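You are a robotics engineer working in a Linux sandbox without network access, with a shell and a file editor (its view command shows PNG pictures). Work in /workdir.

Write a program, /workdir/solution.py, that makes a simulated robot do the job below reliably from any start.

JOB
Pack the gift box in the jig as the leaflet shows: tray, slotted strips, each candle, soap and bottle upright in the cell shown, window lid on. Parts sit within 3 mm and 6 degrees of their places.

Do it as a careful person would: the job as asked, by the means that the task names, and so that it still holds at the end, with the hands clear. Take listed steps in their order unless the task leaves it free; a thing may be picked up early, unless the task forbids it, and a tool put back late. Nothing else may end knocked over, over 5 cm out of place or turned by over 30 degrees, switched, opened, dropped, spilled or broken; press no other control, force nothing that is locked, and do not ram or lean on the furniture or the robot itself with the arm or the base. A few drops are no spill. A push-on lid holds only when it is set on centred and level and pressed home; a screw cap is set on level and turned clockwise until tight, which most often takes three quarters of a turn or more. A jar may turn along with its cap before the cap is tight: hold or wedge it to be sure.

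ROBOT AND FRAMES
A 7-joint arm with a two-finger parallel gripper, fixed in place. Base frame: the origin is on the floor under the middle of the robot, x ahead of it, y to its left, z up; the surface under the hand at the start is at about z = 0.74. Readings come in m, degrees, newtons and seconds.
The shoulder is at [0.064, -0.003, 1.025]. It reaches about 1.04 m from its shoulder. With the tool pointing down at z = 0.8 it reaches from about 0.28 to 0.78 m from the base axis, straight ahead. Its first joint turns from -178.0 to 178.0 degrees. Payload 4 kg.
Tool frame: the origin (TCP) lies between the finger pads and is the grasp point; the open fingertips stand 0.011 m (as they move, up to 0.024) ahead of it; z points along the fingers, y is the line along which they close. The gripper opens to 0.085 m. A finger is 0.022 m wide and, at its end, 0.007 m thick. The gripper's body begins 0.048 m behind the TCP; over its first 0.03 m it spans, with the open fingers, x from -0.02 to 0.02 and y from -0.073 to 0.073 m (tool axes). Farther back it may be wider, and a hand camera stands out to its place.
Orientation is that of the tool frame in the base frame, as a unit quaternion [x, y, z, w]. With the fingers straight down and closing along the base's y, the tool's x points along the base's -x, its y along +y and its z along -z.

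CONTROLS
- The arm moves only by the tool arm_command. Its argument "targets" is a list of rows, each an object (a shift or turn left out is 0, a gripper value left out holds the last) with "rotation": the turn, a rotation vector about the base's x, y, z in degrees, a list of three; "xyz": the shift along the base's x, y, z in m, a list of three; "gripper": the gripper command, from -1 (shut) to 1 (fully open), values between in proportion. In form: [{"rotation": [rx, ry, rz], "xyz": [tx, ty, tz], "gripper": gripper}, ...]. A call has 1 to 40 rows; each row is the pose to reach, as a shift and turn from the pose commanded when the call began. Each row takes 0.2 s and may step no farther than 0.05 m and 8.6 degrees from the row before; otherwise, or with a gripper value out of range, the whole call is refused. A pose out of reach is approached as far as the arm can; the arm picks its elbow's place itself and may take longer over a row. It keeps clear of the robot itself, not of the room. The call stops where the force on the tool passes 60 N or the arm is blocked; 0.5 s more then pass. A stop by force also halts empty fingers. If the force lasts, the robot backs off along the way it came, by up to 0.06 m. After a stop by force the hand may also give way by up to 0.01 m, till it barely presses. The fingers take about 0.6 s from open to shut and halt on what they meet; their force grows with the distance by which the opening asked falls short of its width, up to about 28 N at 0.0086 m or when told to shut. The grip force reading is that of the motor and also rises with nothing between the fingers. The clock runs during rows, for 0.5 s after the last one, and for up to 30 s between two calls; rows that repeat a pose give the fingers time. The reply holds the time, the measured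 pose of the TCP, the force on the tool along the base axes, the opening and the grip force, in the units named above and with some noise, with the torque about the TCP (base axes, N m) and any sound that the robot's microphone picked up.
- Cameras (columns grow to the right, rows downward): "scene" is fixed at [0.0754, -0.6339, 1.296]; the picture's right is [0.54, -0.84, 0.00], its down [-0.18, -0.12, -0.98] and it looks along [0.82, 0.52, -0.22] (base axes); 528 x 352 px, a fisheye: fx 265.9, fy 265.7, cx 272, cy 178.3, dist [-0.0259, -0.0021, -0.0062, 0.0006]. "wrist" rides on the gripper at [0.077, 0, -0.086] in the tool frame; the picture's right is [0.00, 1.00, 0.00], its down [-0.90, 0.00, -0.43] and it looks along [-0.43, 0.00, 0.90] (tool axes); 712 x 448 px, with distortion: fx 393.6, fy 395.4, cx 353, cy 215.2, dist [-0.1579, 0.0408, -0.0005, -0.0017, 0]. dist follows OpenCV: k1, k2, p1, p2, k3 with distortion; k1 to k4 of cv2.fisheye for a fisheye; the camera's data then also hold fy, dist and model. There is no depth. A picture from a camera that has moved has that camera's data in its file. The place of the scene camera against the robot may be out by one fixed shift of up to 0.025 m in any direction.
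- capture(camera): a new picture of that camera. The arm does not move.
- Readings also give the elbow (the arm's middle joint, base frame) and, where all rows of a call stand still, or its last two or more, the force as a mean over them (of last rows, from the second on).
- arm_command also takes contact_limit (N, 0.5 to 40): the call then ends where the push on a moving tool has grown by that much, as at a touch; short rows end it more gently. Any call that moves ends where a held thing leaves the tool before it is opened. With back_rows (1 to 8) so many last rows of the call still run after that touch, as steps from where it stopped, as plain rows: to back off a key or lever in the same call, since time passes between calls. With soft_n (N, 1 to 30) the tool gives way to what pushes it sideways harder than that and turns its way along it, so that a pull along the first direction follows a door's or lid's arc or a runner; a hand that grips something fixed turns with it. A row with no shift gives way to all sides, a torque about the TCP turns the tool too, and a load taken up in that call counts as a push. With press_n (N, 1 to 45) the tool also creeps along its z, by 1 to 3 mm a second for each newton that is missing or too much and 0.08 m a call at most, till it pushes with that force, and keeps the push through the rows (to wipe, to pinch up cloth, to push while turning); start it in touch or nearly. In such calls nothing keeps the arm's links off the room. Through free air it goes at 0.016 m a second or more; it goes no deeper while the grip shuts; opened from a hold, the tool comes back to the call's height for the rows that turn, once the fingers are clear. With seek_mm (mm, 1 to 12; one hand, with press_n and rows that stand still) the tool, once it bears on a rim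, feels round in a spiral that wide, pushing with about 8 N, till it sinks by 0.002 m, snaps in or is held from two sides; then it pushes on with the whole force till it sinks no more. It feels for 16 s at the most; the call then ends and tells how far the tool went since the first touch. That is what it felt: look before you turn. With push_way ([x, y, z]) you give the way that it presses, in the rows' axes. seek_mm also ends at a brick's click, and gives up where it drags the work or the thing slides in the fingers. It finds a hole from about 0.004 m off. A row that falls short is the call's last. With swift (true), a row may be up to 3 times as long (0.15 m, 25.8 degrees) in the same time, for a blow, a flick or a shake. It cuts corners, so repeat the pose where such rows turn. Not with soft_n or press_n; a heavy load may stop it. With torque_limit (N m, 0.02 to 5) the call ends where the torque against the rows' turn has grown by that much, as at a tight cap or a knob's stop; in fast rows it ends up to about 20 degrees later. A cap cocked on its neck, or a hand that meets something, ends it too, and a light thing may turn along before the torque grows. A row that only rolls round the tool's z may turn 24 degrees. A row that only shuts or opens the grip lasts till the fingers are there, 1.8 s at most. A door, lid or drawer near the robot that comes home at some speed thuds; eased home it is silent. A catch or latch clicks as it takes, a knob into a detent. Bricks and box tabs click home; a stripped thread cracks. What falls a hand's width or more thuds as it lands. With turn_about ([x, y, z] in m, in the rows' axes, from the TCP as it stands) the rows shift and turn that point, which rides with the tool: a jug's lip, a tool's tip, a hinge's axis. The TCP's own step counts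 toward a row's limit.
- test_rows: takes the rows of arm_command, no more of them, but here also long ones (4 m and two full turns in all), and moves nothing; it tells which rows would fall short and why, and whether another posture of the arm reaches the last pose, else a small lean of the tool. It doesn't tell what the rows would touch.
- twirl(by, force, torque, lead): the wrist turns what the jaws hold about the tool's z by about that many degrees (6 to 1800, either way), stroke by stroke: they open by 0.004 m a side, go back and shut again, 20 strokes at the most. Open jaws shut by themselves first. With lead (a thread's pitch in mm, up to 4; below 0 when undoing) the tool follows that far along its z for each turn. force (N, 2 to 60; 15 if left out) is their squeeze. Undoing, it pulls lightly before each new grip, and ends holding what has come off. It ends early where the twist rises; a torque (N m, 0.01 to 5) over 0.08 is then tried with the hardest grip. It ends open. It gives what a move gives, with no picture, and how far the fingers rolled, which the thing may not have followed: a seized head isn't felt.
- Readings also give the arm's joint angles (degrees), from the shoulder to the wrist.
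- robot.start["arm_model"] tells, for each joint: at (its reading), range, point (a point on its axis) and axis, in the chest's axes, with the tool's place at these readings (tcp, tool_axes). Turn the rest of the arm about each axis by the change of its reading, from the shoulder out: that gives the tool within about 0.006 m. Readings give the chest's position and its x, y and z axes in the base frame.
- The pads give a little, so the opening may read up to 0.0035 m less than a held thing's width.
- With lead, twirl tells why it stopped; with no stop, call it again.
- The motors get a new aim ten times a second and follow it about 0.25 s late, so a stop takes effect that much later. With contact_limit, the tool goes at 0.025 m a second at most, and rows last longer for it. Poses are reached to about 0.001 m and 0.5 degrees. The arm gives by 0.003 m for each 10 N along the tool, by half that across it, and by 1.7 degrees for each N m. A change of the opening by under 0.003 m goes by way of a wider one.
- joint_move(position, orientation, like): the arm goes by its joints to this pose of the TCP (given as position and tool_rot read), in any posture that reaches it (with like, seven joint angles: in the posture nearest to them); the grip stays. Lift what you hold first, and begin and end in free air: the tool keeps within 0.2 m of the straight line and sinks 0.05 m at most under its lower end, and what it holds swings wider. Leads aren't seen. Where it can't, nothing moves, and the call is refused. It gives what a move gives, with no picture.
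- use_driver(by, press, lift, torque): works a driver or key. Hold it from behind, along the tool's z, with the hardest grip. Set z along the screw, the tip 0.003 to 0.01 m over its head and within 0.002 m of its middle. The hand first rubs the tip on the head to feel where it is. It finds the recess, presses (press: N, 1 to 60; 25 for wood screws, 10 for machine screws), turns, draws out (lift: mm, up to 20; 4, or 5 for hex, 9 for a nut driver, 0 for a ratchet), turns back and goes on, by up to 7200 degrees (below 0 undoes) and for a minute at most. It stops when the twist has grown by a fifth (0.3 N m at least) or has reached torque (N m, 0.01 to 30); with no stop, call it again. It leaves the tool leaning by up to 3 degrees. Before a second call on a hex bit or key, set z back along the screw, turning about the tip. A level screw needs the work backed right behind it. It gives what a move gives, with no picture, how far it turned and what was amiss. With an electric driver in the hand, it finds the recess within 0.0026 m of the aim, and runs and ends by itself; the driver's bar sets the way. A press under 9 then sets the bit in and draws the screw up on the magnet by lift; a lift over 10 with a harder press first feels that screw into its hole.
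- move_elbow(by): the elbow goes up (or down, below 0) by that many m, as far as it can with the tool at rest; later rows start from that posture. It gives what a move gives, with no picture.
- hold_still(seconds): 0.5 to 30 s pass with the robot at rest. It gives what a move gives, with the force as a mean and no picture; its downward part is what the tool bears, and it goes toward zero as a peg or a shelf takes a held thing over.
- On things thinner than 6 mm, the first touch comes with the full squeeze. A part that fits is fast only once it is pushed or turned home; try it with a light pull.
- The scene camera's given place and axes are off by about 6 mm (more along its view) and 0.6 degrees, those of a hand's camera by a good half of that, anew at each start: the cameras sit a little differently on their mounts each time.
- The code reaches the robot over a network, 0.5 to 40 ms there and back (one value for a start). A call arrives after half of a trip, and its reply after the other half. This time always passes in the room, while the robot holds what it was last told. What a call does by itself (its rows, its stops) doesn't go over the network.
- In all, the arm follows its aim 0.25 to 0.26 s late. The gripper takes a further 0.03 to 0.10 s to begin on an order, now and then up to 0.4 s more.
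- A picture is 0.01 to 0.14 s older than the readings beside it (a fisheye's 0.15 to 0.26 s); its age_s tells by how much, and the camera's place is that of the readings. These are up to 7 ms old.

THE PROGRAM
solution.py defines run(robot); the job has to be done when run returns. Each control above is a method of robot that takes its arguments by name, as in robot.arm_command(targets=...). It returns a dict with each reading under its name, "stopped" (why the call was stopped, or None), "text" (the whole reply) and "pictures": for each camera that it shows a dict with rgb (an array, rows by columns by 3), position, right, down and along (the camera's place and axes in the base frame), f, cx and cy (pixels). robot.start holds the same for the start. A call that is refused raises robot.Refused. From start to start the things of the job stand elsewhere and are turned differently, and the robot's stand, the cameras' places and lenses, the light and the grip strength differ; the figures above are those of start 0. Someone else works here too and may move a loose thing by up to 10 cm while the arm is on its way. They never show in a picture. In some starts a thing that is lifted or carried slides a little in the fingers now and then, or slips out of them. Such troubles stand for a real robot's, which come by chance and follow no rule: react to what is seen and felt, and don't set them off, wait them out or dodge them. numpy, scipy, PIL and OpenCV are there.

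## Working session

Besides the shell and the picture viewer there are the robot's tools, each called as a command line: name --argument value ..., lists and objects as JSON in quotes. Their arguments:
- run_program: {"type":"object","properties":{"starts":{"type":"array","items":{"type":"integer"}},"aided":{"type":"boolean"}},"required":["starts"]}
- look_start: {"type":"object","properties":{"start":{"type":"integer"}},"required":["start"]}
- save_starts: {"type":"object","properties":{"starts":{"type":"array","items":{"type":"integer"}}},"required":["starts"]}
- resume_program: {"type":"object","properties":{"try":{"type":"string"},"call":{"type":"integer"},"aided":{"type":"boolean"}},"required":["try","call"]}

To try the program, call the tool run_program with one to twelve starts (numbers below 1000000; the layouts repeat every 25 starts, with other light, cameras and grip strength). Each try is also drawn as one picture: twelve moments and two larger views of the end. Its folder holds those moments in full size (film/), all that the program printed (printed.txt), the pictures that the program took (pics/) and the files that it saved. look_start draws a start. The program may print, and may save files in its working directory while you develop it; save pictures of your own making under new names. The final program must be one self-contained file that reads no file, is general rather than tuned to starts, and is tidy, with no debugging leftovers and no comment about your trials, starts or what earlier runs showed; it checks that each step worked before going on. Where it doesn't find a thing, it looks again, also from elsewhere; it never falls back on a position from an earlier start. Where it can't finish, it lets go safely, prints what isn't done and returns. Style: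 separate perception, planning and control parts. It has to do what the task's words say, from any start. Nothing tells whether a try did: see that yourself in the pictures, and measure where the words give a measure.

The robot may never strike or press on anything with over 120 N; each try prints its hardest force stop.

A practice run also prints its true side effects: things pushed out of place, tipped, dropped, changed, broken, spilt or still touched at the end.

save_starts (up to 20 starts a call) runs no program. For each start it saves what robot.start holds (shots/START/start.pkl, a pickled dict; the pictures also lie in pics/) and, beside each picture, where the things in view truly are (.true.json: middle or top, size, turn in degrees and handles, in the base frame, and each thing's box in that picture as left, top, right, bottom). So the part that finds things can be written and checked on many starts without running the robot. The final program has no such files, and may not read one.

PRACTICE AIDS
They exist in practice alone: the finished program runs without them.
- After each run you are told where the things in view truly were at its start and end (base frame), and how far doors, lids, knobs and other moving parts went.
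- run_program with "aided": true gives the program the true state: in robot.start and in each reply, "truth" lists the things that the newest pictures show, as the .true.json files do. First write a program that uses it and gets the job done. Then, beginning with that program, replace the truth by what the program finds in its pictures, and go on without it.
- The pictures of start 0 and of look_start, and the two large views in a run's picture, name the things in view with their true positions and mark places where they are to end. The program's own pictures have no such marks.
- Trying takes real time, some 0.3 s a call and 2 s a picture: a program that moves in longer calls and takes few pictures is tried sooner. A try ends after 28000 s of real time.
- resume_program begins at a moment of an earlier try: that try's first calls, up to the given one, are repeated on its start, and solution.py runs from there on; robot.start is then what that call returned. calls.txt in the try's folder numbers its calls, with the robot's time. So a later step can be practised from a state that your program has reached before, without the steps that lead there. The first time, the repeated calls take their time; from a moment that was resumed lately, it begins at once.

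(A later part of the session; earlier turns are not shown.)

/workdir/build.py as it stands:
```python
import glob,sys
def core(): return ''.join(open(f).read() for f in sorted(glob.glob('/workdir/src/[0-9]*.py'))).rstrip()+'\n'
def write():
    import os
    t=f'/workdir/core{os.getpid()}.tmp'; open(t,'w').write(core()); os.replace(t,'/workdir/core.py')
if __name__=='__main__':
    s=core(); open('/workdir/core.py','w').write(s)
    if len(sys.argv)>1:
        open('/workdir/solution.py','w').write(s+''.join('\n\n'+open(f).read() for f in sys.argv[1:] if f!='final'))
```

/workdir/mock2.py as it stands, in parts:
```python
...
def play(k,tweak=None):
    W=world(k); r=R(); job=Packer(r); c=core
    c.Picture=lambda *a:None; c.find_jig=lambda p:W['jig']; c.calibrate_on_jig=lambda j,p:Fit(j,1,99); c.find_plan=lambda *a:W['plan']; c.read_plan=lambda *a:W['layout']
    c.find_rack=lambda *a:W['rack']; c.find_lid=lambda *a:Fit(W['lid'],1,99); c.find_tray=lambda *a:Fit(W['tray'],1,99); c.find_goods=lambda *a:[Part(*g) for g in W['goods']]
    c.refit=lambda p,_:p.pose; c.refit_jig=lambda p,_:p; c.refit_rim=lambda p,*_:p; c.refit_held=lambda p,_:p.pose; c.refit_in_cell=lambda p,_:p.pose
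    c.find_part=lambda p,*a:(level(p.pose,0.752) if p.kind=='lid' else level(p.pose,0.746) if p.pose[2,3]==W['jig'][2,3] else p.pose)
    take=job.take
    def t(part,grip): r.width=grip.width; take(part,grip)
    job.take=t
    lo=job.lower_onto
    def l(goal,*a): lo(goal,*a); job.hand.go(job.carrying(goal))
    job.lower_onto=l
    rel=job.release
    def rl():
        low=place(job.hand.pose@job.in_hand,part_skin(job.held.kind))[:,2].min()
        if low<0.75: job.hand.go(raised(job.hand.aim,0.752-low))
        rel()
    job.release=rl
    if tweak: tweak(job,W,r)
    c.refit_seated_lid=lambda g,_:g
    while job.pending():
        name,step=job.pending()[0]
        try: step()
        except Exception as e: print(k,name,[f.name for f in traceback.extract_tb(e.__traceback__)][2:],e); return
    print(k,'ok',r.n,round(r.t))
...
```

```bash
cd /workdir && cat src/20_things.py src/25_goods.py
```

```text
# ======================================================================================
# Perception: the jig, the tray, the strips and the lid
# ======================================================================================

SLIDING = slack(10, 10, 0.03, 0.02, 0.02, 2)


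def board_outline(eye):
    return rectangle(JIG_HALF, -JIG_BEVEL, "brown")


def jig_outline(eye):
    edges = [edge for edge in board_outline(eye) if (eye - edge.points[0]) @ edge.outward[0] < 0]
    blocks = [(s * BLOCK_OUTER[0] * X, s * X, Y) for s in (-1, 1)]
    blocks += [(s * BLOCK_OUTER[1] * Y + t * BLOCK_SPREAD * X, s * Y, X) for s, t in product((-1, 1), (-1, 1))]
    for middle, out, run in blocks:
        top = middle + BLOCK_HEIGHT * Z
        edges.append(line(top - run * BLOCK_HALF_LENGTH * 0.9, top + run * BLOCK_HALF_LENGTH * 0.9, out, "bright"))
        for side in (-run, run):
            corner = top + side * BLOCK_HALF_LENGTH
            edges.append(line(corner - out * 0.002, corner - out * 0.011, side, "bright", 3 * MM))
    return edges


def find_jig(pictures):
    """The jig, with its x to the robot's right and its y away from the robot, or None."""
    grid = ground_grid((0.45, 0.2), 0.65, TABLE_HEIGHT + JIG_THICKNESS, 6 * MM)
    layers = [(evidence(pictures, "jig", grid), slab(JIG_HALF, 0.2, 0)),
              (evidence(pictures, "brown", grid), slab(JIG_HALF, 0.02, 0.02))]
    (score, pose), = search(layers, grid, 0.21, np.arange(0, 180, 3))
    if score < 0.4:
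        return None
    if pose[:2, 1] @ pose[:2, 3] < 0:
        pose = pose @ flat((0, 0, 0), 180)
    fit = fit_edges(pose, board_outline, pictures, 12 * MM, slack(10, 10, 3, 0.5, 0.5, 3))
    return fit.pose if fit.support > 0.4 else None


def calibrate_on_jig(jig, pictures):
    """Fit the jig and the camera's mount together to pictures taken from several sides."""
    rough = fit_edges(level(jig, TABLE_HEIGHT + JIG_THICKNESS), board_outline, pictures, 14 * MM, SLIDING, calibrate=True)
    return fit_edges(rough.pose, jig_outline, pictures, 2 * MM, SLIDING, calibrate=True)


def refit_jig(guess, pictures):
    fit = fit_edges(level(guess, TABLE_HEIGHT + JIG_THICKNESS), board_outline, pictures, 8 * MM, SLIDING)
    return fit.pose if fit.support > 0.55 else None


def tray_silhouette(eye):
    return silhouette([box(TRAY_HALF, 0, TRAY_STEP), box(RIM_OUTER, TRAY_STEP, TRAY_HEIGHT)], eye, "brown")


def tray_rim(eye, spacing=6 * MM):
    """Both edges of the rim's top, which is lit better than the walls below it."""
    edges = rectangle(RIM_OUTER, TRAY_HEIGHT, "bright", spacing=spacing)
    for edge in rectangle(RIM_INNER, TRAY_HEIGHT, "bright", inward=True, spacing=spacing):
        if (eye - edge.points[0]) @ edge.outward[0] > 0.1 * eye[2]:
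            edges.append(some(edge, np.abs(np.abs(edge.points[:, 1]) - CELL / 2) > 6 * MM))
    return edges


def tray_outline(eye):
    return tray_silhouette(eye) + tray_rim(eye)


def refine_tray(guess, pictures, reach):
    """The silhouette guides best on the bench, and the rim on the jig, which is brown too."""
    roughs = [fit_edges(guess, outline, pictures, reach, slack(10, 10, 5, 3, 3, 4)) for outline in (tray_silhouette, tray_rim)]
    return max((fit_edges(rough.pose, tray_outline, pictures, 1.5 * MM, slack(3, 3, 3, 2, 2, 2)) for rough in roughs),
               key=lambda fit: fit.count)


def find_tray(pictures, near, within):
    grid = ground_grid(near, within + 0.15, TABLE_HEIGHT + MAT_THICKNESS + TRAY_HEIGHT, 5 * MM)
    layers = [(evidence(pictures, "kraft", grid), slab(RIM_OUTER, 0.2, 0.02))]
    fits = [refine_tray(shifted(pose, -TRAY_HEIGHT * Z), pictures, 12 * MM)
            for score, pose in search(layers, grid, 0.17, np.arange(0, 180, 3), keep=2) if score > 0.35]
    return best_fit(fits)


def best_fit(fits, support=0.5, count=30):
    return max((fit for fit in fits if fit.support > support and fit.count > count), key=lambda fit: fit.count, default=None)


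def strip_outline(kind, buried=0.0):
    """Edges of a strip whose lowest `buried` is hidden."""
    half = np.array([STRIP_LENGTH[kind], STRIP_THICKNESS]) / 2

    def outline(eye):
        edges = silhouette([box(half, buried, STRIP_HEIGHT)], eye, "brown", 4 * MM)
        edges = [edge for edge in edges if not buried or edge.points[:, 2].max() > buried + MM]
        creases = rectangle(half, STRIP_HEIGHT, "bright")
        return edges + [edge for edge in creases if (eye - edge.points[0]) @ edge.outward[0] > 0 and eye[2] > STRIP_HEIGHT]
    return outline


RACK = ["short"] * 3 + ["long"] * 2


def refine_standing_strip(kind, guess, pictures, reach):
    return fit_edges(guess, strip_outline(kind, PAD_THICKNESS - STRIP_FOOT), pictures, reach, slack(5, 4, 0.5, 2, 0.3, 2))


def find_rack(pictures, jig):
    """The poses of the five strips that stand in the pad, from near to far, or None."""
    def pattern(x, y):
        wanted = np.zeros(x.shape, int)
        for index, kind in enumerate(RACK):
            off, end = np.abs(y - (index - 2) * STRIP_PITCH), np.abs(x) - STRIP_LENGTH[kind] / 2
            wanted += (off < 2.5 * MM) & (end < 0)
            wanted -= (off < 2.5 * MM) & (end > 4 * MM) & (end < 0.03) | (np.abs(off - 0.014) < 2 * MM) & (end < 0)
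        return wanted

    foot = TABLE_HEIGHT + STRIP_FOOT
    grid = ground_grid(place(jig, (-0.33, -0.08, 0)), 0.27, foot + 0.7 * STRIP_HEIGHT, 2.5 * MM)
    yaws = bearing(jig[:3, 0]) + np.arange(-20, 20.1, 1.5)
    (score, rack), = search([(evidence(pictures, "brown", grid, strict=False), pattern)], grid, 0.16, yaws)
    rack[2, 3] = foot
    fits = [refine_standing_strip(kind, rack @ frame((index - 2) * STRIP_PITCH * Y), pictures, 6 * MM)
            for index, kind in enumerate(RACK)]
    return [fit.pose for fit in fits] if score > 0.25 and all(fit.support > 0.3 for fit in fits) else None


def lid_silhouette(eye):
    return silhouette([box(LID_HALF, 0, LID_HEIGHT)], eye, "brown")


def lid_outline(eye):
    edges = lid_silhouette(eye) + rectangle(LID_HALF - LID_FRAME, LID_HEIGHT, "bright", inward=True)
    edges += [edge for edge in rectangle(LID_HALF, LID_HEIGHT, "bright") if (eye - edge.points[0]) @ edge.outward[0] > 0]
    edges = [some(edge, np.abs(edge.points[:, 0]) > RIBBON_HALF + 3 * MM) for edge in edges]
    for across, along in product((-1, 1), (-1, 1)):
        start = np.array([across * RIBBON_HALF, along * 0.025, LID_HEIGHT])
        edges.append(line(start, start + along * 0.055 * Y, across * X, "ribbon"))
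    return edges


def refine_lid(guess, pictures, reach):
    rough = fit_edges(guess, lid_silhouette, pictures, reach, slack(10, 10, 5, 3, 3, 4))
    return fit_edges(rough.pose, lid_outline, pictures, 2.5 * MM, slack(3, 3, 3, 2, 2, 2))


def find_lid(pictures, near, within):
    def ribbon(x, y):
        return (outside(x, y, (RIBBON_HALF, LID_HALF[1])) < 0).astype(int)

    grid = ground_grid(near, within + 0.15, TABLE_HEIGHT + PAD_THICKNESS + LID_HEIGHT, 4 * MM)
    layers = [(evidence(pictures, "kraft", grid, strict=False), slab(LID_HALF, LID_FRAME, 0.02)),
              (evidence(pictures, "ribbon", grid, strict=False), ribbon)]
    fits = [refine_lid(shifted(pose, -LID_HEIGHT * Z), pictures, 12 * MM)
            for score, pose in search(layers, grid, 0.17, np.arange(0, 180, 3), keep=2) if score > 0.15]
    return best_fit(fits, support=0.4)


# ======================================================================================
# Perception: the goods and the leaflet
# ======================================================================================

GOOD_COLOUR = {"candle": "candle", "soap": "soap", "bottle": "amber"}
ROUNDING = {"candle": 1.5 * MM, "soap": 3 * MM, "bottle": 1 * MM}
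PRINTED_CHROMA = {"candle": (-0.08, -0.46), "soap": (0.46, -0.14), "bottle": (0.22, -0.17)}


def ring(eye, radius, height, half, look, way=0):
    """The "near" or "far" half of a circle round the axis; `way` points out of its face along the axis."""
    angles = np.radians(bearing(eye) + np.arange(5, 360, 10))
    radial = np.column_stack([np.cos(angles), np.sin(angles), np.zeros(len(angles))])
    near = radial @ eye > radius
    edge = Edges(radial * radius + height * Z, np.cross(Z, radial), np.tile(way * Z, (len(angles), 1)) if way else radial, look)
    return some(edge, near if half == "near" else ~near)


def flanks(eye, radius, low, high, look):
    """The two lines where a cylinder's side turns away from the eye."""
    distance = norm(eye[:2])
    if distance < 2 * radius:
        return []
    sides = [turn(Z * (bearing(eye) + sign * np.degrees(np.arccos(radius / distance)))) @ X for sign in (-1, 1)]
    return [line(side * radius + low * Z, side * radius + high * Z, side, look, 3 * MM) for side in sides]


def end_face(eye, radius, height, way, look, rounding):
    """Edges of the rounded end of a cylinder that faces along `way` of its axis."""
    def rim(half, look, crease=False):
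        core = ring(eye, radius - rounding, height - way * rounding, half, look)
        slant = unit(core.outward + way * Z)
        normal = slant if crease else unit(np.cross(core.along, core.points - eye))
        normal = normal * np.sign(np.sum(normal * slant, axis=1))[:, None]
        return core._replace(points=core.points + rounding * normal, outward=normal)

    if (eye[2] - height) * way > 0:
        return [rim("far", look), rim("near", "any", crease=True)]
    return [rim("near", look)]


def good_outline(kind):
    height, colour, rounding = GOOD_HEIGHT[kind], GOOD_COLOUR[kind], ROUNDING[kind]

    def candle(eye):
        ends = end_face(eye, GOOD_RADIUS, height, 1, colour, rounding) + end_face(eye, GOOD_RADIUS, 0, -1, colour, rounding)
        return ends + flanks(eye, GOOD_RADIUS, 0, height, colour)

    def soap(eye):
        edges = end_face(eye, SOAP_RADIUS, height, 1, colour, rounding) + flanks(eye, SOAP_RADIUS, SOAP_BAND[1], height - rounding, colour)
        edges += end_face(eye, SOAP_RADIUS, 0, -1, "any", rounding) + flanks(eye, GOOD_RADIUS, rounding, SOAP_BAND[1], "any")
        if norm(eye[:2]) > 0.25 * norm(eye):
            edges += [ring(eye, GOOD_RADIUS, SOAP_BAND[0], "near", "any", 1), ring(eye, GOOD_RADIUS, SOAP_BAND[1], "near", colour, -1)]
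        return edges

    def bottle(eye):
        cap = end_face(eye, CAP_RADIUS, height, 1, "any", rounding) + flanks(eye, CAP_RADIUS, CAP_FOOT, height, "any")
        glass = end_face(eye, GOOD_RADIUS, 0, -1, "any", rounding) + flanks(eye, GOOD_RADIUS, 0, BOTTLE_SHOULDER, "any")
        if norm(eye[:2]) > 0.25 * norm(eye):
            glass += [ring(eye, GOOD_RADIUS, z, "near", "bright", way) for z, way in zip(BOTTLE_LABEL, (-1, 1))]
        if eye[2] > 0.6 * norm(eye):
            far = ring(eye, GOOD_RADIUS, BOTTLE_SHOULDER, "far", colour)
            glass.append(some(far, ~crosses(box((CAP_RADIUS, CAP_RADIUS), CAP_FOOT, height), eye, far.points)))
            glass.append(ring(eye, CAP_RADIUS, CAP_FOOT, "near", colour, 1))
        return cap + glass

    return {"candle": candle, "soap": soap, "bottle": bottle}[kind]


def top_outlines(kind):
    """Sets of a good's edges that show while it stands in a cell; a cap's top is bright unless it is in shadow."""
    radius, look = (CAP_RADIUS, "cap") if kind == "bottle" else (SOAP_RADIUS, kind)
    height, rounding = GOOD_HEIGHT[kind], ROUNDING[kind]

    def coloured(eye):
        sides = [] if kind == "bottle" else flanks(eye, radius, height - 0.012, height - rounding, look)
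        return end_face(eye, radius, height, 1, look, rounding)[:1] + sides

    def bright(eye):
        return [ring(eye, CAP_FACE_RADIUS, height, half, "bright") for half in ("near", "far")]

    return [bright, coloured] if kind == "bottle" else [coloured]


def colour_cover(good, pictures):
    """The share of a good's coloured surface that shows this colour."""
    height = GOOD_HEIGHT[good.kind]
    radial = np.array([turn(Z * angle) @ X for angle in range(0, 360, 15)])
    if good.kind == "bottle":
        patches = [(radial * 0.015 + (BOTTLE_SHOULDER + 4 * MM) * Z, unit(radial + Z))]
    else:
        patches = [(radial * GOOD_RADIUS + share * height * Z, radial) for share in (0.15, 0.25, 0.75, 0.85)]
        patches += [(radial * 0.012 + end * height * Z, np.tile((2 * end - 1) * Z, (len(radial), 1))) for end in (0, 1)]
    points, normals = (np.concatenate(column) for column in zip(*patches))
    values = []
    for picture in pictures:
        facing = np.sum(unit(local(good.pose, picture.eye) - points) * normals, axis=1) > 0.5
        values.extend(picture.sample(GOOD_COLOUR[good.kind], place(good.pose, points))[facing])
    return float(np.nanmean(values)) if np.isfinite(values).any() else 0.0


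def refine_good(kind, guess, pictures, room=slack(5, 5, 4, 6, 6, 0.01), covers=()):
    """Fit a good's edges; the support of the result also weighs in its colour."""
    fit = fit_edges(guess, uncovered(good_outline(kind), guess, covers), pictures, 3 * MM, room)
    return fit._replace(support=fit.support * min(1.0, colour_cover(Part(kind, fit.pose), pictures) / 0.6))


def resting_poses(kind, spot, ground):
    """Ways in which a good may rest about a spot: upright, leaning, and lying."""
    mark = 0.65 * GOOD_HEIGHT[kind]
    yield frame((*spot[:2], ground))
    for lean, count in ((9, 6), (17, 10)):
        for yaw in np.arange(count) * 360 / count:
            axis = turn(Z * yaw) @ turn(Y * lean) @ Z
            yield pointing((*spot[:2], ground + mark + 2 * MM) - mark * axis, axis)
    for yaw in range(0, 360 if kind == "bottle" else 180, 15):
        axis = turn(Z * yaw) @ X
        yield pointing((*spot[:2], ground + GOOD_RADIUS) - (mark if kind == "bottle" else GOOD_HEIGHT[kind] / 2) * axis, axis)


def fit_good(kind, spot, pictures, ground=TABLE_HEIGHT):
    """The best pose of a good that was glimpsed at a spot, or None."""
    pictures = [p for p in pictures if p.shows(p.project(spot[None])).all()]
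    pictures = sorted(pictures, key=lambda p: norm(p.eye - spot))[:3]
    if not pictures:
        return None
    shifts = lattice(21 * MM, 3 * MM, (0, MAT_THICKNESS))
    guesses = scan_edges(resting_poses(kind, spot, ground), shifts, good_outline(kind), pictures)
    return best_fit([refine_good(kind, guess, pictures) for guess in guesses[:3]], count=25)


def find_goods(pictures, near, within, kinds=tuple(GOOD_HEIGHT), ground=TABLE_HEIGHT):
    """All goods that rest at about the height `ground` within a distance of a point."""
    step = 3 * MM
    grid = ground_grid(near, within + 0.03, ground + 0.038, step)
    disc = cv2.getStructuringElement(cv2.MORPH_ELLIPSE, (13, 13)).astype(np.float32)
    fits = []
    for kind in kinds:
        stack = np.array([picture.sample(GOOD_COLOUR[kind], grid) for picture in pictures])
        shown = (np.nansum(stack, axis=0) / np.maximum(np.isfinite(stack).sum(axis=0), 1)).astype(np.float32)
        score = cv2.GaussianBlur(cv2.filter2D(shown, -1, disc / disc.sum()), (0, 0), 1.0)
        score[norm(grid[..., :2] - near[:2]) > within] = 0
        for _ in range(8):
            at = np.unravel_index(score.argmax(), score.shape)
            if score[at] < (0.08 if kind == "bottle" else 0.25):
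                break
            spot = grid[at]
            score[norm(grid - spot) < 0.036] = 0
            fit = fit_good(kind, spot, pictures, ground)
            if fit is not None:
                fits.append((fit.support, Part(kind, fit.pose)))
    goods = []
    for _, good in sorted(fits, key=lambda item: -item[0]):
        if all(norm(good.middle - other.middle) > 0.03 for other in goods):
            goods.append(with_top_up(good, pictures))
    return goods


def with_top_up(good, pictures):
    """A tipped candle's top is the end with the wick, and a lying soap's is the end farther from its band."""
    both = [good, Part(good.kind, good.pose @ frame(Z * GOOD_HEIGHT[good.kind], turn(X * 180)))]
    if good.kind == "candle" and tilt(good.pose) > 10:
        return max(both, key=lambda part: max(wick_contrast(part, pictures), 0.06 * (tilt(part.pose) > 130)))
    if good.kind == "soap" and tilt(good.pose) > 65:
        return Part(good.kind, max((refine_good(good.kind, part.pose, pictures) for part in both), key=lambda fit: fit.count).pose)
    return good


def wick_contrast(good, pictures):
    """How much the line that would be a candle's wick stands out from what lies beside it."""
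    contrasts = []
    for picture in pictures:
        axis = good.pose[:3, 2]
        side = unit(np.cross(axis, picture.eye - good.top))
        points = good.top + np.arange(3, 7.1, 0.5)[:, None, None] * MM * axis + np.arange(-4, 4.1, 0.5)[:, None] * MM * side
        pixels = picture.project(points)
        if picture.shows(pixels).all():
            values = np.log(picture.read(picture.rgb, pixels) + 5)
            ridge = values[:, 4:-4] - (values[:, :-8] + values[:, 8:]) / 2
            contrasts.append(norm(ridge).max(axis=1).mean())
    return np.mean(contrasts) if contrasts else 0.1


def find_plan(pictures, jig):
    """The pose of the leaflet's view from above, with x to the right and y up, or None."""
    sheet = jig @ frame((0, 0.215, -JIG_THICKNESS), turn(X * (90 - LEAFLET_LEAN)))
    grid = ground_grid((0.09, 0.07), 0.16, 0.0, 2 * MM)
    layers = [(-evidence(pictures, "paper", place(sheet, grid), strict=False), slab(PLAN_HALF, 0.012, 0.008)),
              (evidence(pictures, "brown", place(sheet, grid), strict=False), slab(PLAN_HALF, 0.008, 0.008))]
    fits = []
    for _, pose in search(layers, grid, 0.065, np.arange(-9, 10, 3), keep=2):
        sight = unit(place(sheet, pose[:3, 3]) - pictures[0].eye)
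        centre = pictures[0].eye + sight * (place(sheet, PLAN_CENTRE[1] * Y)[2] - pictures[0].eye[2]) / sight[2]
        fits.append(fit_edges(frame(centre, sheet[:3, :3]), lambda eye: rectangle(PLAN_HALF, 0, "brown", spacing=3 * MM),
                              pictures, 8 * MM, slack(10, 10, 10, 4, 6, 4)))
    best = best_fit(fits, support=0.6)
    return None if best is None else best.pose


def cell_centre(row, column):
    """Rows count from the far side, columns from the left."""
    return np.array([(column - 1.5) * CELL, (1 - row) * CELL, 0.0])


def read_plan(pictures, plan):
    """The kind of good for each (row, column) as the leaflet shows it, or None if unclear."""
    scale = PLAN_HALF[0] / JIG_HALF[0]
    patch = ground_grid((0, 0), 0.009, 0.0, 2 * MM).reshape(-1, 3)
    layout = {}
    for cell in product(range(3), range(4)):
        points = place(plan, (cell_centre(*cell) + patch) * scale)
        seen = [(p, p.project(points)) for p in pictures if p.shows(p.project(points)).all()]
        if not seen:
            return None
        chroma = np.median(np.concatenate([p.read(p.chroma, pixels) for p, pixels in seen]), axis=0)
        layout[cell] = min(PRINTED_CHROMA, key=lambda kind: norm(chroma - PRINTED_CHROMA[kind]))
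    kinds = list(layout.values())
    return layout if all(kinds.count(kind) == 4 for kind in GOOD_HEIGHT) else None
```

```bash
cd /workdir && cat src/26_tumbled.py src/27_parts.py; cat dev.py fault.py res.py lg.sh tr.sh
```

```text
# ======================================================================================
# Perception: parts that have fallen, in any pose
# ======================================================================================

SEARCH_RADIUS = 0.17
WIRE_FRAME = {
    "tray": [box(TRAY_HALF, 0, TRAY_STEP), box(RIM_OUTER, TRAY_STEP, TRAY_HEIGHT), box(RIM_INNER, TRAY_FLOOR, TRAY_HEIGHT)],
    "lid": [box(LID_HALF, 0, LID_HEIGHT), box(LID_HALF - LID_FRAME, LID_HEIGHT, LID_HEIGHT)],
    "jig": [box(JIG_HALF, -JIG_THICKNESS, 0), box(BLOCK_OUTER, 0, BLOCK_HEIGHT)],
    **{kind: [box((length / 2, STRIP_THICKNESS / 2), 0, STRIP_HEIGHT)] for kind, length in STRIP_LENGTH.items()},
}


def unexplained(picture, known):
    """A picture in which the straight edges of known things are blanked out."""
    blanked = copy(picture)
    blanked.free = picture.free.copy()
    for part in known:
        for corners in WIRE_FRAME.get(part.kind, []):
            for axis, corner in product(range(3), product(*corners.T)):
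                points = np.tile(corner, (9, 1))
                points[:, axis] = np.linspace(*corners[:, axis], 9)
                pixels = np.clip(picture.project(place(part.pose, points)), -3000, 3000)
                cv2.polylines(blanked.free, [np.round(pixels).astype(np.int32)], False, 0, 4)
    return blanked


def straight_edges(picture):
    """For each straight edge beside something brown, the rays to its two ends."""
    detector = cv2.createLineSegmentDetector()
    images = np.clip((picture.logs.mean(axis=2) - 2.4) * 80, 0, 255), picture.colour("brown") * 255
    found = [detector.detect(image.astype(np.uint8))[0] for image in images]
    ends = np.concatenate([np.zeros((0, 2, 2))] + [lines.reshape(-1, 2, 2) for lines in found if lines is not None])
    ends = ends[norm(ends[:, 1] - ends[:, 0]) > 24]
    if not len(ends):
        return np.zeros((0, 2, 3))
    beside = ends.mean(axis=1)[:, None] + (unit(ends[:, 1] - ends[:, 0])[:, ::-1] * (1, -1))[:, None] * [[-2], [2]]
    shown = picture.shows(ends[:, :1] + (ends[:, 1:] - ends[:, :1]) * np.linspace(0, 1, 9)[:, None]).mean(axis=1)
    ends = ends[(picture.read(picture.colour("brown"), beside).max(axis=1) > 0.5) & (shown > 0.3)]
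    return picture.rays(ends).reshape(-1, 2, 3) if len(ends) else np.zeros((0, 2, 3))


def contrast(pictures, starts, ends):
    """From 0 to 1, how clearly lines in space show as edges in the pictures."""
    points = starts[:, None] + (ends - starts)[:, None] * np.linspace(0.05, 0.95, 8)[:, None]
    total = 0
    for picture in pictures:
        pixels = picture.project(points)
        step = 1.5 * (unit(pixels[:, -1] - pixels[:, 0])[:, ::-1] * (1, -1))[:, None]
        fall = norm(picture.read(picture.logs, pixels + step) - picture.read(picture.logs, pixels - step))
        total = total + np.where(picture.shows(pixels), np.minimum(fall / 0.25, 1), 0.3).mean(axis=1)
    return total / len(pictures)


def stereo_lines(pictures):
    """The two ends of each straight edge that pairs up between pictures."""
    lines = []
    for (first, rays), (second, others) in permutations([(picture, straight_edges(picture)) for picture in pictures], 2):
        planes = unit(np.cross(others[:, 0], others[:, 1]))
        slant = np.einsum("aek,bk->abe", rays, planes)
        depth = (planes @ (second.eye - first.eye))[:, None] / np.where(np.abs(slant) < 0.05, np.nan, slant)
        ends = first.eye + depth[..., None] * rays[:, None]
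        middle = unit(ends.mean(axis=2) - second.eye)
        overlap = np.sum(middle * unit(others.sum(axis=1)), axis=2) > np.sum(others[:, 0] * others[:, 1], axis=1)
        lines.append(ends[overlap & np.all(np.abs(ends[..., 2] - TABLE_HEIGHT - 0.07) < 0.072, axis=2)])
    lines = np.concatenate(lines)
    return lines[contrast(pictures, lines[:, 0], lines[:, 1]) > 0.45] if len(lines) else lines


def loose_strip_outline(kind):
    half = np.array([STRIP_LENGTH[kind], STRIP_THICKNESS]) / 2
    places, low, high = SLOTS[kind]

    def outline(eye):
        edges, face = silhouette([box(half, 0, STRIP_HEIGHT)], eye, "any", 5 * MM), np.sign(eye[1]) * half[1]
        if abs(eye[1]) > 0.25 * norm(eye):
            for x, side in product(places, (-1, 1)):
                edge = x + side * SLOT_WIDTH / 2
                edges.append(line((edge, face, low), (edge, face, high), -side * X, "bright", 3 * MM))
        return edges
    return outline


def depth_in(obstacles, points):
    """How deep each point lies in the obstacles; below 0 if it is clear of them."""
    return -np.min([distances(solid, points) for solid in obstacles], axis=0)


def strip_guesses(pictures, centre, obstacles):
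    """Poses in which both long edges of a strip would lie on edges in the pictures."""
    lines = stereo_lines(pictures)
    lines = lines[(depth_in(obstacles, lines.mean(axis=1)) < 0.5 * MM) & (norm(lines.mean(axis=1) - centre) < SEARCH_RADIUS)]
    if not len(lines):
        return []
    along = unit(lines[:, 1] - lines[:, 0])
    side = unit(np.cross(along, Z))
    rolls = np.radians(np.arange(0, 360, 5))[:, None]
    ups = np.cos(rolls) * side[:, None] + np.sin(rolls) * np.cross(along, side)[:, None]
    opposite = lines[:, None] + STRIP_HEIGHT * ups[:, :, None]
    score = np.array([contrast(pictures, *opposite[:, k].swapaxes(0, 1)) for k in range(len(rolls))]).T
    face = lines.mean(axis=1)[:, None, None] + STRIP_HEIGHT * ups[:, :, None] * [[0.15], [0.5], [0.85]]
    score += contrast(pictures, lines[:, 0], lines[:, 1])[:, None] + 0.5 * evidence(pictures, "brown", face.reshape(len(lines), -1, 3), strict=False).reshape(face.shape[:3]).mean(axis=2)
    score[depth_in(obstacles, face).max(axis=2) > 0.5 * MM] = 0
    guesses = []
    for index, roll in zip(*np.unravel_index(np.argsort(-score, axis=None)[:4000], score.shape)):
        pose = pointing(lines[index].mean(axis=0), ups[index, roll], along[index])
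        rails = place(pose, [0 * Z, STRIP_HEIGHT * Z, 0.03 * X + STRIP_HEIGHT * Z / 2])
        if len(guesses) < 60 and not any(np.all(np.abs(local(other, rails) - STRIP_HEIGHT * Z / 2) < (0.09, 3.5 * MM, 0.021)) for other in guesses):
            guesses.append(pose)
    return guesses


def merit(fit):
    return fit.count * (2 - 1 / max(fit.support, 0.1))


def squared_up(strip):
    """A strip that is seen nearly on edge or nearly flat is so, since nothing holds it askew."""
    on_edge = pointing(strip.top, np.cross(strip.pose[:3, 0], np.cross(Z, strip.pose[:3, 0])), strip.pose[:3, 0])
    roll = bearing(on_edge[:3, [2, 1]].T @ strip.pose[:3, 2])
    if abs(roll) < 12:
        return swung(strip.pose, strip.top, strip.pose[:3, 0] * roll)
    return swung(strip.pose, strip.middle, strip.pose[:3, 0] * wrap(roll - 90, 180)) if abs(abs(roll) - 90) < 5 else strip.pose


def find_strip(kind, pictures, centre, known, fixtures):
    """The pose of a strip that lies in any way near a centre, and is not one of the known parts, or None."""
    obstacles = fixtures + [solid for part in known if part.kind in BODY for solid in solids(part)]
    pictures = [unexplained(picture, known) for picture in pictures]
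    outline, body = loose_strip_outline(kind), part_skin(kind) * (1, 0, 1)
    slides = np.arange(-0.09, 0.091, 0.0025)
    guesses = [pose @ flip for pose in strip_guesses(pictures, centre, obstacles) for flip in (frame(), frame(Z * STRIP_HEIGHT, turn(X * 180)))]
    ranked = [rank for pose in guesses if tilt(pose) < 140
              for rank in rank_edges([pose], np.outer(slides, pose[:3, 0]), outline, pictures, 1.5 * MM)]
    fits = []
    for _, pose in sorted(ranked, key=lambda rank: -rank[0])[:30]:
        fit = fit_edges(pose, outline, pictures, 3 * MM, slack(6, 3, 3, 6, 2, 2))
        points = place(fit.pose, body)
        depth = depth_in(obstacles, points)
        twin = any(np.mean(depth_in(solids(part), points) > -4 * MM) > 0.7 for part in known if part.kind in STRIP_LENGTH)
        if fit.support > 0.55 and fit.count > 40 and np.median(depth) < 2 * MM and depth.max() > -6 * MM and not twin:
            fits.append(fit)
    if not fits:
        return None
    pose = squared_up(Part(kind, max(fits, key=merit).pose))
    sunk = np.quantile(depth_in(obstacles, place(pose, part_skin(kind))), 0.9)
    return raised(pose, np.clip(sunk, 0, 4 * MM)) if tilt(pose) > 45 else pose


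def directions(count):
    """Unit vectors spread evenly over the sphere, from up to down."""
    height = 1 - (2 * np.arange(count) + 1) / count
    angle = np.arange(count) * np.pi * (3 - np.sqrt(5))
    return np.column_stack([np.sqrt(1 - height ** 2) * np.cos(angle), np.sqrt(1 - height ** 2) * np.sin(angle), height])


def colour_blobs(kind, pictures, centre, known):
    """Points near a centre where all pictures show a good's colour that no known good accounts for."""
    grid = np.stack([ground_grid(centre, SEARCH_RADIUS, TABLE_HEIGHT + z, 5 * MM) for z in np.arange(0.015, 0.11, 5 * MM)])
    stack = []
    for picture in pictures:
        match = picture.colour(GOOD_COLOUR[kind]) * picture.free
        for other in known:
            if other.kind == kind:
                pixels = np.clip(picture.project(place(other.pose, part_skin(kind))), -3000, 3000)
                cv2.fillConvexPoly(match, cv2.convexHull(pixels.astype(np.int32)), 0)
        match, pixels = cv2.GaussianBlur(match, (0, 0), 0.011 * picture.focal[0] / norm(centre - picture.eye)), picture.project(grid)
        stack.append(np.where(picture.shows(pixels), picture.read(match, pixels), np.nan))
    seen = np.isfinite(stack).sum(axis=0)
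    score = np.nanprod(stack, axis=0) ** (1 / np.maximum(seen, 1)) * (seen > 1) * (seen / len(pictures)) ** 0.5
    for _ in range(3):
        at = np.unravel_index(score.argmax(), score.shape)
        if score[at] < (0.1 if kind == "bottle" else 0.2):
            return
        yield grid[at]
        score[norm(grid - grid[at]) < 0.03] = 0


def find_tumbled_good(kind, pictures, centre, known):
    """The pose of a good that rests in any way near a centre, and is not one of the known parts, or None."""
    outline, ticks = good_outline(kind), np.arange(-12, 13, 4) * MM
    mark = BOTTLE_SHOULDER if kind == "bottle" else GOOD_HEIGHT[kind] / 2
    axes = [Z, *directions(160)[:140 if kind == "bottle" else 84]]
    fits = []
    for spot in colour_blobs(kind, pictures, centre, known):
        covers = [part for part in known if part.kind in BODY and norm(part.middle - spot) < 0.15]
        poses = [pointing(spot - mark * axis, axis) for axis in axes]
        for guess in scan_edges(poses, np.array(list(product(ticks, repeat=3))), outline, pictures, 3 * MM)[:6]:
            rough = fit_edges(guess, outline, pictures, 5 * MM, slack(5, 5, 5, 10, 10, 0.01))
            fit = refine_good(kind, rough.pose, pictures, covers=covers)
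            if tilt(fit.pose) < 14:
                erect = frame(place(fit.pose, 0.04 * Z) - 0.04 * Z)
                erect = refine_good(kind, erect, pictures, slack(5, 5, 4, 0.1, 0.1, 0.01), covers)
                fits.append(erect._replace(count=1.12 * erect.count))
            fits.append(fit)
    fits = [fit for fit in fits if all(norm(Part(kind, fit.pose).middle - part.middle) > 0.028 for part in known if part.kind in GOOD_HEIGHT)]
    fit = best_fit(fits, support=0.45, count=35)
    return None if fit is None else with_top_up(Part(kind, fit.pose), pictures).pose


# ======================================================================================
# Perception: keeping track of a part
# ======================================================================================

def outline_of(kind):
    if kind in STRIP_LENGTH:
        return strip_outline(kind)
    return good_outline(kind) if kind in GOOD_HEIGHT else {"tray": tray_outline, "lid": lid_outline}[kind]


def in_shadow(outline):
    """In the hand's shadow, cardboard loses its colour."""
    return lambda eye: [edge._replace(look="any") if edge.look == "brown" else edge for edge in outline(eye)]


def refit(part, pictures):
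    """The pose of a part that rests near where it was last seen, or None if it is not there."""
    if part.kind in GOOD_HEIGHT:
        fits = [refine_good(part.kind, part.pose, pictures, slack(5, 5, 1 if tilt(part.pose) < 50 else 5, 2, 2, 0.01))]
        if tilt(part.pose) < 5:
            upright = refine_good(part.kind, level(part.pose), pictures, slack(5, 5, 0.3, 0.1, 0.1, 0.01))
            fits = [upright._replace(count=1.25 * upright.count)] + fits
        fit = best_fit(fits, count=20)
    elif part.kind in STRIP_LENGTH:
        outline, room = strip_outline(part.kind, PAD_THICKNESS - STRIP_FOOT), slack(5, 4, 0.5, 2, 0.3, 2)
        fit = best_fit([fit_edges(part.pose, outline, pictures, 4 * MM, room)])
        fit = fit or best_fit([fit_edges(part.pose, in_shadow(outline), pictures, 2.5 * MM, room)])
    else:
        fit = best_fit([(refine_tray if part.kind == "tray" else refine_lid)(part.pose, pictures, 5 * MM)], support=0.45)
    return None if fit is None else fit.pose


def uncovered(outline, pose, covers):
    """An outline less what other parts hide of it."""
    def visible(eye):
        edges = outline(eye)
        for cover in covers:
            for corners in BODY[cover.kind]:
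                into = inverse(cover.pose) @ pose
                edges = [some(edge, ~crosses(corners, place(into, eye), place(into, edge.points))) for edge in edges]
        return edges
    return visible


def refit_rim(tray, pictures, strips, goods):
    """The pose of the tray in the jig, judged by its rim and the tops of the strips in it, or None."""
    tops = []
    for strip in strips:
        for edge in rectangle((STRIP_LENGTH[strip.kind] / 2, STRIP_THICKNESS / 2), STRIP_HEIGHT, "bright", spacing=12 * MM)[2:]:
            tops.append(Edges(place(strip.seat, edge.points), *(way @ strip.seat[:3, :3].T for way in edge[1:3]), edge.look))
    outline = uncovered(lambda eye: tray_rim(eye) + tops, tray, goods)
    fit = best_fit([fit_edges(tray, outline, pictures, reach, slack(4, 4, 0.1, 0.1, 0.1, 1)) for reach in (2 * MM, 5 * MM)], support=0.5)
    return None if fit is None else fit.pose


def refit_in_cell(part, pictures):
    """The pose of a good that stands upright in its cell, of which only the top shows, or None."""
    fits = []
    for outline in top_outlines(part.kind):
        guess, = scan_edges([part.pose], lattice(7.5 * MM, 1.5 * MM), outline, pictures)
        fits.append(fit_edges(guess, outline, pictures, 2 * MM, slack(3, 3, 0.3, 0.1, 0.1, 0.01)))
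    fit = best_fit(fits, support=0.6, count=12)
    return None if fit is None else fit.pose


def refit_seated_lid(goal, pictures):
    """The pose of the lid if it shows level and at the height of its goal, or None."""
    fit = best_fit([fit_edges(goal, lid_outline, pictures, 4 * MM, slack(3, 3, 1, 0.3, 0.3, 1))], support=0.45)
    return None if fit is None else fit.pose


def refit_held(part, picture):
    """The pose of a part between the pads: as it was taken, unless it has clearly slid or swivelled."""
    outline, tool = in_shadow(outline_of(part.kind)), picture.tool
    across = np.abs(part.pose[:3, :3].T @ tool[:3, 1]) > 0.7
    loose = slack(*np.where(across, 0.3, 4), *np.where(across, 3, 0.5))
    tight = np.minimum(loose, slack(4, 4, 0.3, 0.2, 0.2, 0.5))
    slides, swivels = lattice(12 * MM, 2 * MM) @ tool[:3, [0, 2, 1]].T, range(-20, 21, 4)
    if part.kind in GOOD_HEIGHT:
        loose[5], tight = 0.01, slack(0.3, 0.3, 0.3, 0.2, 0.2, 0.01)
    elif part.kind in STRIP_LENGTH:
        loose = tight = slack(4, 1, 0.3, 0.02, 0.2, 0.02)
        slides, swivels = np.outer(np.arange(-14, 15) * MM, part.pose[:3, 0]), [0]
    guesses = scan_edges([swung(part.pose, tool[:3, 3], tool[:3, 1] * angle) for angle in swivels], slides, outline, [picture], MM)
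    taken = max((fit_edges(part.pose, outline, [picture], reach, tight) for reach in (1.5 * MM, 5 * MM)), key=lambda fit: fit.count)
    slid = best_fit([fit_edges(guess, outline, [picture], 2 * MM, loose) for guess in guesses[:3]], count=1.3 * taken.count + 3)
    return slid.pose if slid else taken.pose if taken.support > 0.4 else part.pose


def find_part(part, pictures, centre, known, fixtures):
    """The pose of a part that may lie in any way near a centre, or None."""
    if part.kind in GOOD_HEIGHT:
        return find_tumbled_good(part.kind, pictures, centre, known)
    if part.kind in STRIP_LENGTH:
        return find_strip(part.kind, pictures, centre, known, fixtures)
    fit = (find_tray if part.kind == "tray" else find_lid)(pictures, centre, SEARCH_RADIUS)
    return None if fit is None else fit.pose


import pickle as _pk, time as _tm, traceback as _tb, re as _re, zlib as _zl
np.set_printoptions(precision=4, suppress=True, linewidth=200)
_SHOTS, _T0, _JOB, _N = [], _tm.time(), [], [0]
def ps(T): return 'None' if T is None else f'{(T[:3,3]*1000).round(1)} yaw {bearing(T[:3,0]):.2f} lean {turn_vector(T[:3,:3]@turn(Z*-bearing(T[:3,0])))[:2].round(2)}'
def pj(T): return ps(T if T is None or _JOB[0].jig is None else inverse(_JOB[0].jig) @ T)
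def log(*a):
    with open('log.txt', 'a') as f: f.write(_re.sub(r'\[ +', '[', _re.sub(r'(?<=\S) +', ' ', ' '.join(map(str, a)))) + '\n')
def _stack():
    return '>'.join(f.name for f in _tb.extract_stack() if f.name in _NAMES)
_call0 = Hand._call
def _call(self, control, **k):
    r = _call0(self, control, **k); _N[0] += 1
    if control == 'capture':
        c = dict(r['pictures']['wrist']); T = camera_pose(c) @ self.tool_in_camera
        c.update(tag=_stack(), tp=T[:3,3], tR=T[:3,:3], w=self.opening, truth=r.get('truth'), call=_N[0], mount=self.camera.mount.copy(), jig=_JOB[0].jig)
        _SHOTS.append(c); log(f'#{_N[0]} PIC {len(_SHOTS)-1} {_stack()}')
    else:
        e = ''
        if control == 'arm_command':
            row = k['targets'][-1]; want = frame(self.aim[:3,3] + row['xyz'], turn(row['rotation']) @ self.aim[:3,:3])
            e = f'n{len(k["targets"])} e{(local(want,self.pose[:3,3])*1000).round(1)} {apart(self.pose,want)[1]:.1f}'
        p = self.pose[:3,3] if _JOB[0].jig is None else local(_JOB[0].jig, self.pose[:3,3])
        log(f'#{_N[0]} t{r["time"]:.0f} {_stack()} {e} p{(p*1000).round(1)} F{(self.force@self.pose[:3,:3]).round(1)} M{(self.moment@self.pose[:3,:3]).round(2)} w{self.opening*1000:.1f}', ('STOP ' + _re.sub('the force on the tool changed by.*', 'touch', str(self.stopped)).replace('stopped in ', '')) if self.stopped else '', [l for l in r['text'].split('\n') if 'sound' in l or 'hear' in l] or '')
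    return r
Hand._call = _call
_NAMES = {n for c in (Explorer, Handler, Packer, Hand) for n in vars(c)} - {'pending', 'view_round', '_call', 'follow', 'move', 'look', 'view_bench', 'view', 'go', 'carry_to_tray'}
_fit0 = fit_edges
_FITS = []
def fit_edges(guess, outline, pictures, reach, slack, calibrate=False):
    f = _fit0(guess, outline, pictures, reach, slack, calibrate); _FITS.append(f); return f
def _wrap(name):
    f0 = globals()[name]
    def f(part, *a, **k):
        n = len(_FITS); r = f0(part, *a, **k)
        if not isinstance(part, Part): part = Part('tray' if 'rim' in name else 'lid' if 'lid' in name else 'jig', part)
        d = '' if r is None else f'moved {(local(part.pose, r[:3,3])*1000).round(1)} {turn_vector(part.pose[:3,:3].T@r[:3,:3]).round(1)}'
        if name == 'find_part': _SHOTS[-1].update(state=_pk.loads(_pk.dumps(_state())), mid=a[1], npic=len(a[0]), kind=part.kind)
        if _SHOTS: _SHOTS[-1].setdefault('fits', []).append((part.kind, part.pose.copy(), r, name))
        log('   ', name, part.kind, pj(r), d, ' '.join(f'{x.support:.2f}/{x.count}' for x in _FITS[n:][-6:])); return r
    globals()[name] = f
for _n in ('refit', 'refit_held', 'refit_in_cell', 'refit_rim', 'refit_jig', 'find_part', 'refit_seated_lid'): _wrap(_n)
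_init0 = Explorer.__init__
def _init(self, robot): _JOB.append(self); self.jig = None; _init0(self, robot)
Explorer.__init__ = _init
_tinit = Trouble.__init__
def _trouble(self, *a): _tinit(self, *a); log('TROUBLE', *a, '|', _stack())
_print = print
def print(*a):
    log('PRINT', *a)
    if not str(a[0]).startswith('Setback'): _print(str(a[0])[:90])
Trouble.__init__ = _trouble
def _state():
    j = _JOB[0]
    pk = lambda p: None if p is None else (p.kind, p.pose, p.seat, p.lost, p.fresh)
    return dict(bench=j.bench, jig=j.jig, pad=j.pad, plan=j.plan, layout=j.layout, tray=pk(j.tray), lid=pk(j.lid), strips=[pk(p) for p in j.strips], goods=[pk(p) for p in j.goods], mount=j.hand.camera.mount, cast=j.hand.camera.cast, home=j.tray_home, centred=j.centred, checked=j.checked)
_STEP = [0]
def checkpoint(name):
    _pk.dump(dict(_state(), call=_N[0], step=_STEP[0]), open(f'state_{name}.pkl', 'wb')); log('CHECKPOINT', name, _N[0], 'real', round(_tm.time() - _T0))
def restore(job, s):
    A = lambda x: None if x is None else np.array(x)
    un = lambda p: None if p is None else Part(p[0], A(p[1]), A(p[2]), *p[3:])
    job.bench, job.jig, job.pad, job.plan, job.layout = A(s['bench']), A(s['jig']), A(s['pad']), A(s['plan']), s['layout']
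    job.tray, job.lid, job.strips, job.goods = un(s['tray']), un(s['lid']), [un(p) for p in s['strips']], [un(p) for p in s['goods']]
    job.hand.camera.mount, job.hand.camera.cast = np.array(s['mount']), np.array(s['cast']); _STEP[0] = s['step']
    job.tray_home, job.centred, job.checked = A(s.get('home')), s.get('centred', s['step'] > 10), s.get('checked', False)
    if s['step'] > 4 and 'home' not in s: job.tray.seat = frame()
_UNTIL = [None]
class _Stop(Exception): pass
_pending0 = Packer.pending
def _pending(self):
    r = _pending0(self); n = 25 - len(r)
    if n > _STEP[0]: _STEP[0] = n; checkpoint(f's{n:02d}')
    if _UNTIL[0] and n >= _UNTIL[0] and not self.held: raise _Stop
    return r
Packer.pending = _pending
_main = run
def run(robot):
    try: _main(robot)
    except _Stop: pass
    except Exception: log(_tb.format_exc()); _print(_tb.format_exc()[-130:])
    finally:
        _pk.dump(_SHOTS, open('shots.pkl', 'wb'))
        if _JOB: checkpoint('end')

_take0 = Handler.take
def _take(self, part, grip):
    log('TAKE', part.kind, pj(part.pose), f'tilt {tilt(part.pose):.0f} w{grip.width*1000:.0f}/{grip.approach*1000:.0f} lift{tilt(grip.lift):.0f} slant{180-tilt(part.pose@grip.lift@grip.tool):.0f}'); _take0(self, part, grip)
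Handler.take = _take
# practice only: let go of the held part at a random row of a carry
import random as _rnd
_RATE, _LIMIT = {}, {}
_call1 = Hand._call
def _call2(self, control, **k):
    j = _JOB[0]; st = _stack()
    if control == 'arm_command' and j.held is not None and st.endswith('carry>bring>travel'):
        kind = 'good' if j.held.kind in GOOD_HEIGHT else 'strip' if j.held.kind in STRIP_LENGTH else j.held.kind
        if _rnd.random() < _RATE.get(kind, 0) and _LIMIT.get(kind, 99) > 0:
            _LIMIT[kind] = _LIMIT.get(kind, 99) - 1
            rows = k['targets']; at = _rnd.randrange(min(2, len(rows) - 1), len(rows))
            for r in rows[at:]: r['gripper'] = 2 * (j.grip.width + 0.008) / WIDE_OPEN - 1
            log('DROP', j.held.kind, at, len(rows))
            k['targets'] = rows[:at + 5]
            _call1(self, control, **k)
            r = _call1(self, control, targets=[{'xyz': [0, 0, 0], 'rotation': [0, 0, 0], 'gripper': -1}])
            self.stopped = 'the held thing left the tool (injected)'
            return r
    return _call1(self, control, **k)
Hand._call = _call2
"res.py RUN START CHECKPOINTNAME body.py : body defines go(job)"
import sys,glob,pickle,numpy as np,build
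run,start,name,body=sys.argv[1:5]
f=sorted(glob.glob(f'runs/{int(run):03d}_start{start}/state_{name}*.pkl'))[0]; s=pickle.load(open(f,'rb'))
def L(x):
    if isinstance(x,np.ndarray): return x.tolist()
    if isinstance(x,dict): return {k:L(v) for k,v in x.items()}
    if isinstance(x,(list,tuple)): return [L(v) for v in x]
    return x
src=build.core()+'\n\n'+open('dev.py').read()+'\n'+open(body).read()+f'''
_STATE={L(s)!r}
class _R:
    def __init__(s,r):
        s._r=r; s.start=dict(r.arm_command(targets=[{{}}])); s.start['pictures']=r.capture(camera='wrist')['pictures']
    def __getattr__(s,n): return getattr(s._r,n)
_run0=_main
def _main(robot):
    global Packer
    job=Packer(_R(robot)); restore(job,_STATE); _N[0]=_STATE['call']+2
    Packer=lambda robot: job
    go(job) if 'go' in globals() else _run0(robot)
'''
open('solution.py','w').write(src); compile(src,'s','exec'); print('try',f.split('/')[1],'call',s['call'])
#!/bin/bash
# lg.sh RUN START FROMPATTERN N EXCLUDE
sed -n "/$3/,\$p" /workdir/runs/$1_start$2/log.txt | grep -v "${5:-ZZZ}" | grep -v 'PRINT' | sed 's/pack_[a-z]*>//; s/^#//; s/ t[0-9]* / /; s/^ *//' | cut -c1-175 | head -${4:-60}
#!/bin/bash
# troubles of a run
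for d in /workdir/runs/$1_start*; do echo "== ${d##*/}: $(grep -h 'TROUBLE\|Error' $d/log.txt | grep -v 'raise ' | sed 's/TROUBLE //; s/pack_//g; s/; the commanded.*one//' | cut -c1-${2:-90} | uniq -c | sed 's/^ *//' | head -${3:-8} | tr '\n' '|')"; done
```

```bash
cd /workdir && sed -i 's/c.Picture=lambda \*a:None;/c.Picture=lambda d,cam,tool,o:__import__("types").SimpleNamespace(tool=tool);/' mock2.py && python3 build.py && (time python3 mock2.py 0 1 2 3) 2>&1 | tail -12
```

```text
0 ok 252 411
1 ok 241 391
2 ok 242 401
3 ok 240 392

real	0m58.135s
user	0m58.117s
sys	0m0.047s
```

```bash
cd /workdir && python3 build.py dev.py && (nohup python3 mock2.py $(seq 4 24) > mock.log 2>&1 &)
```

```text
(no output)
```

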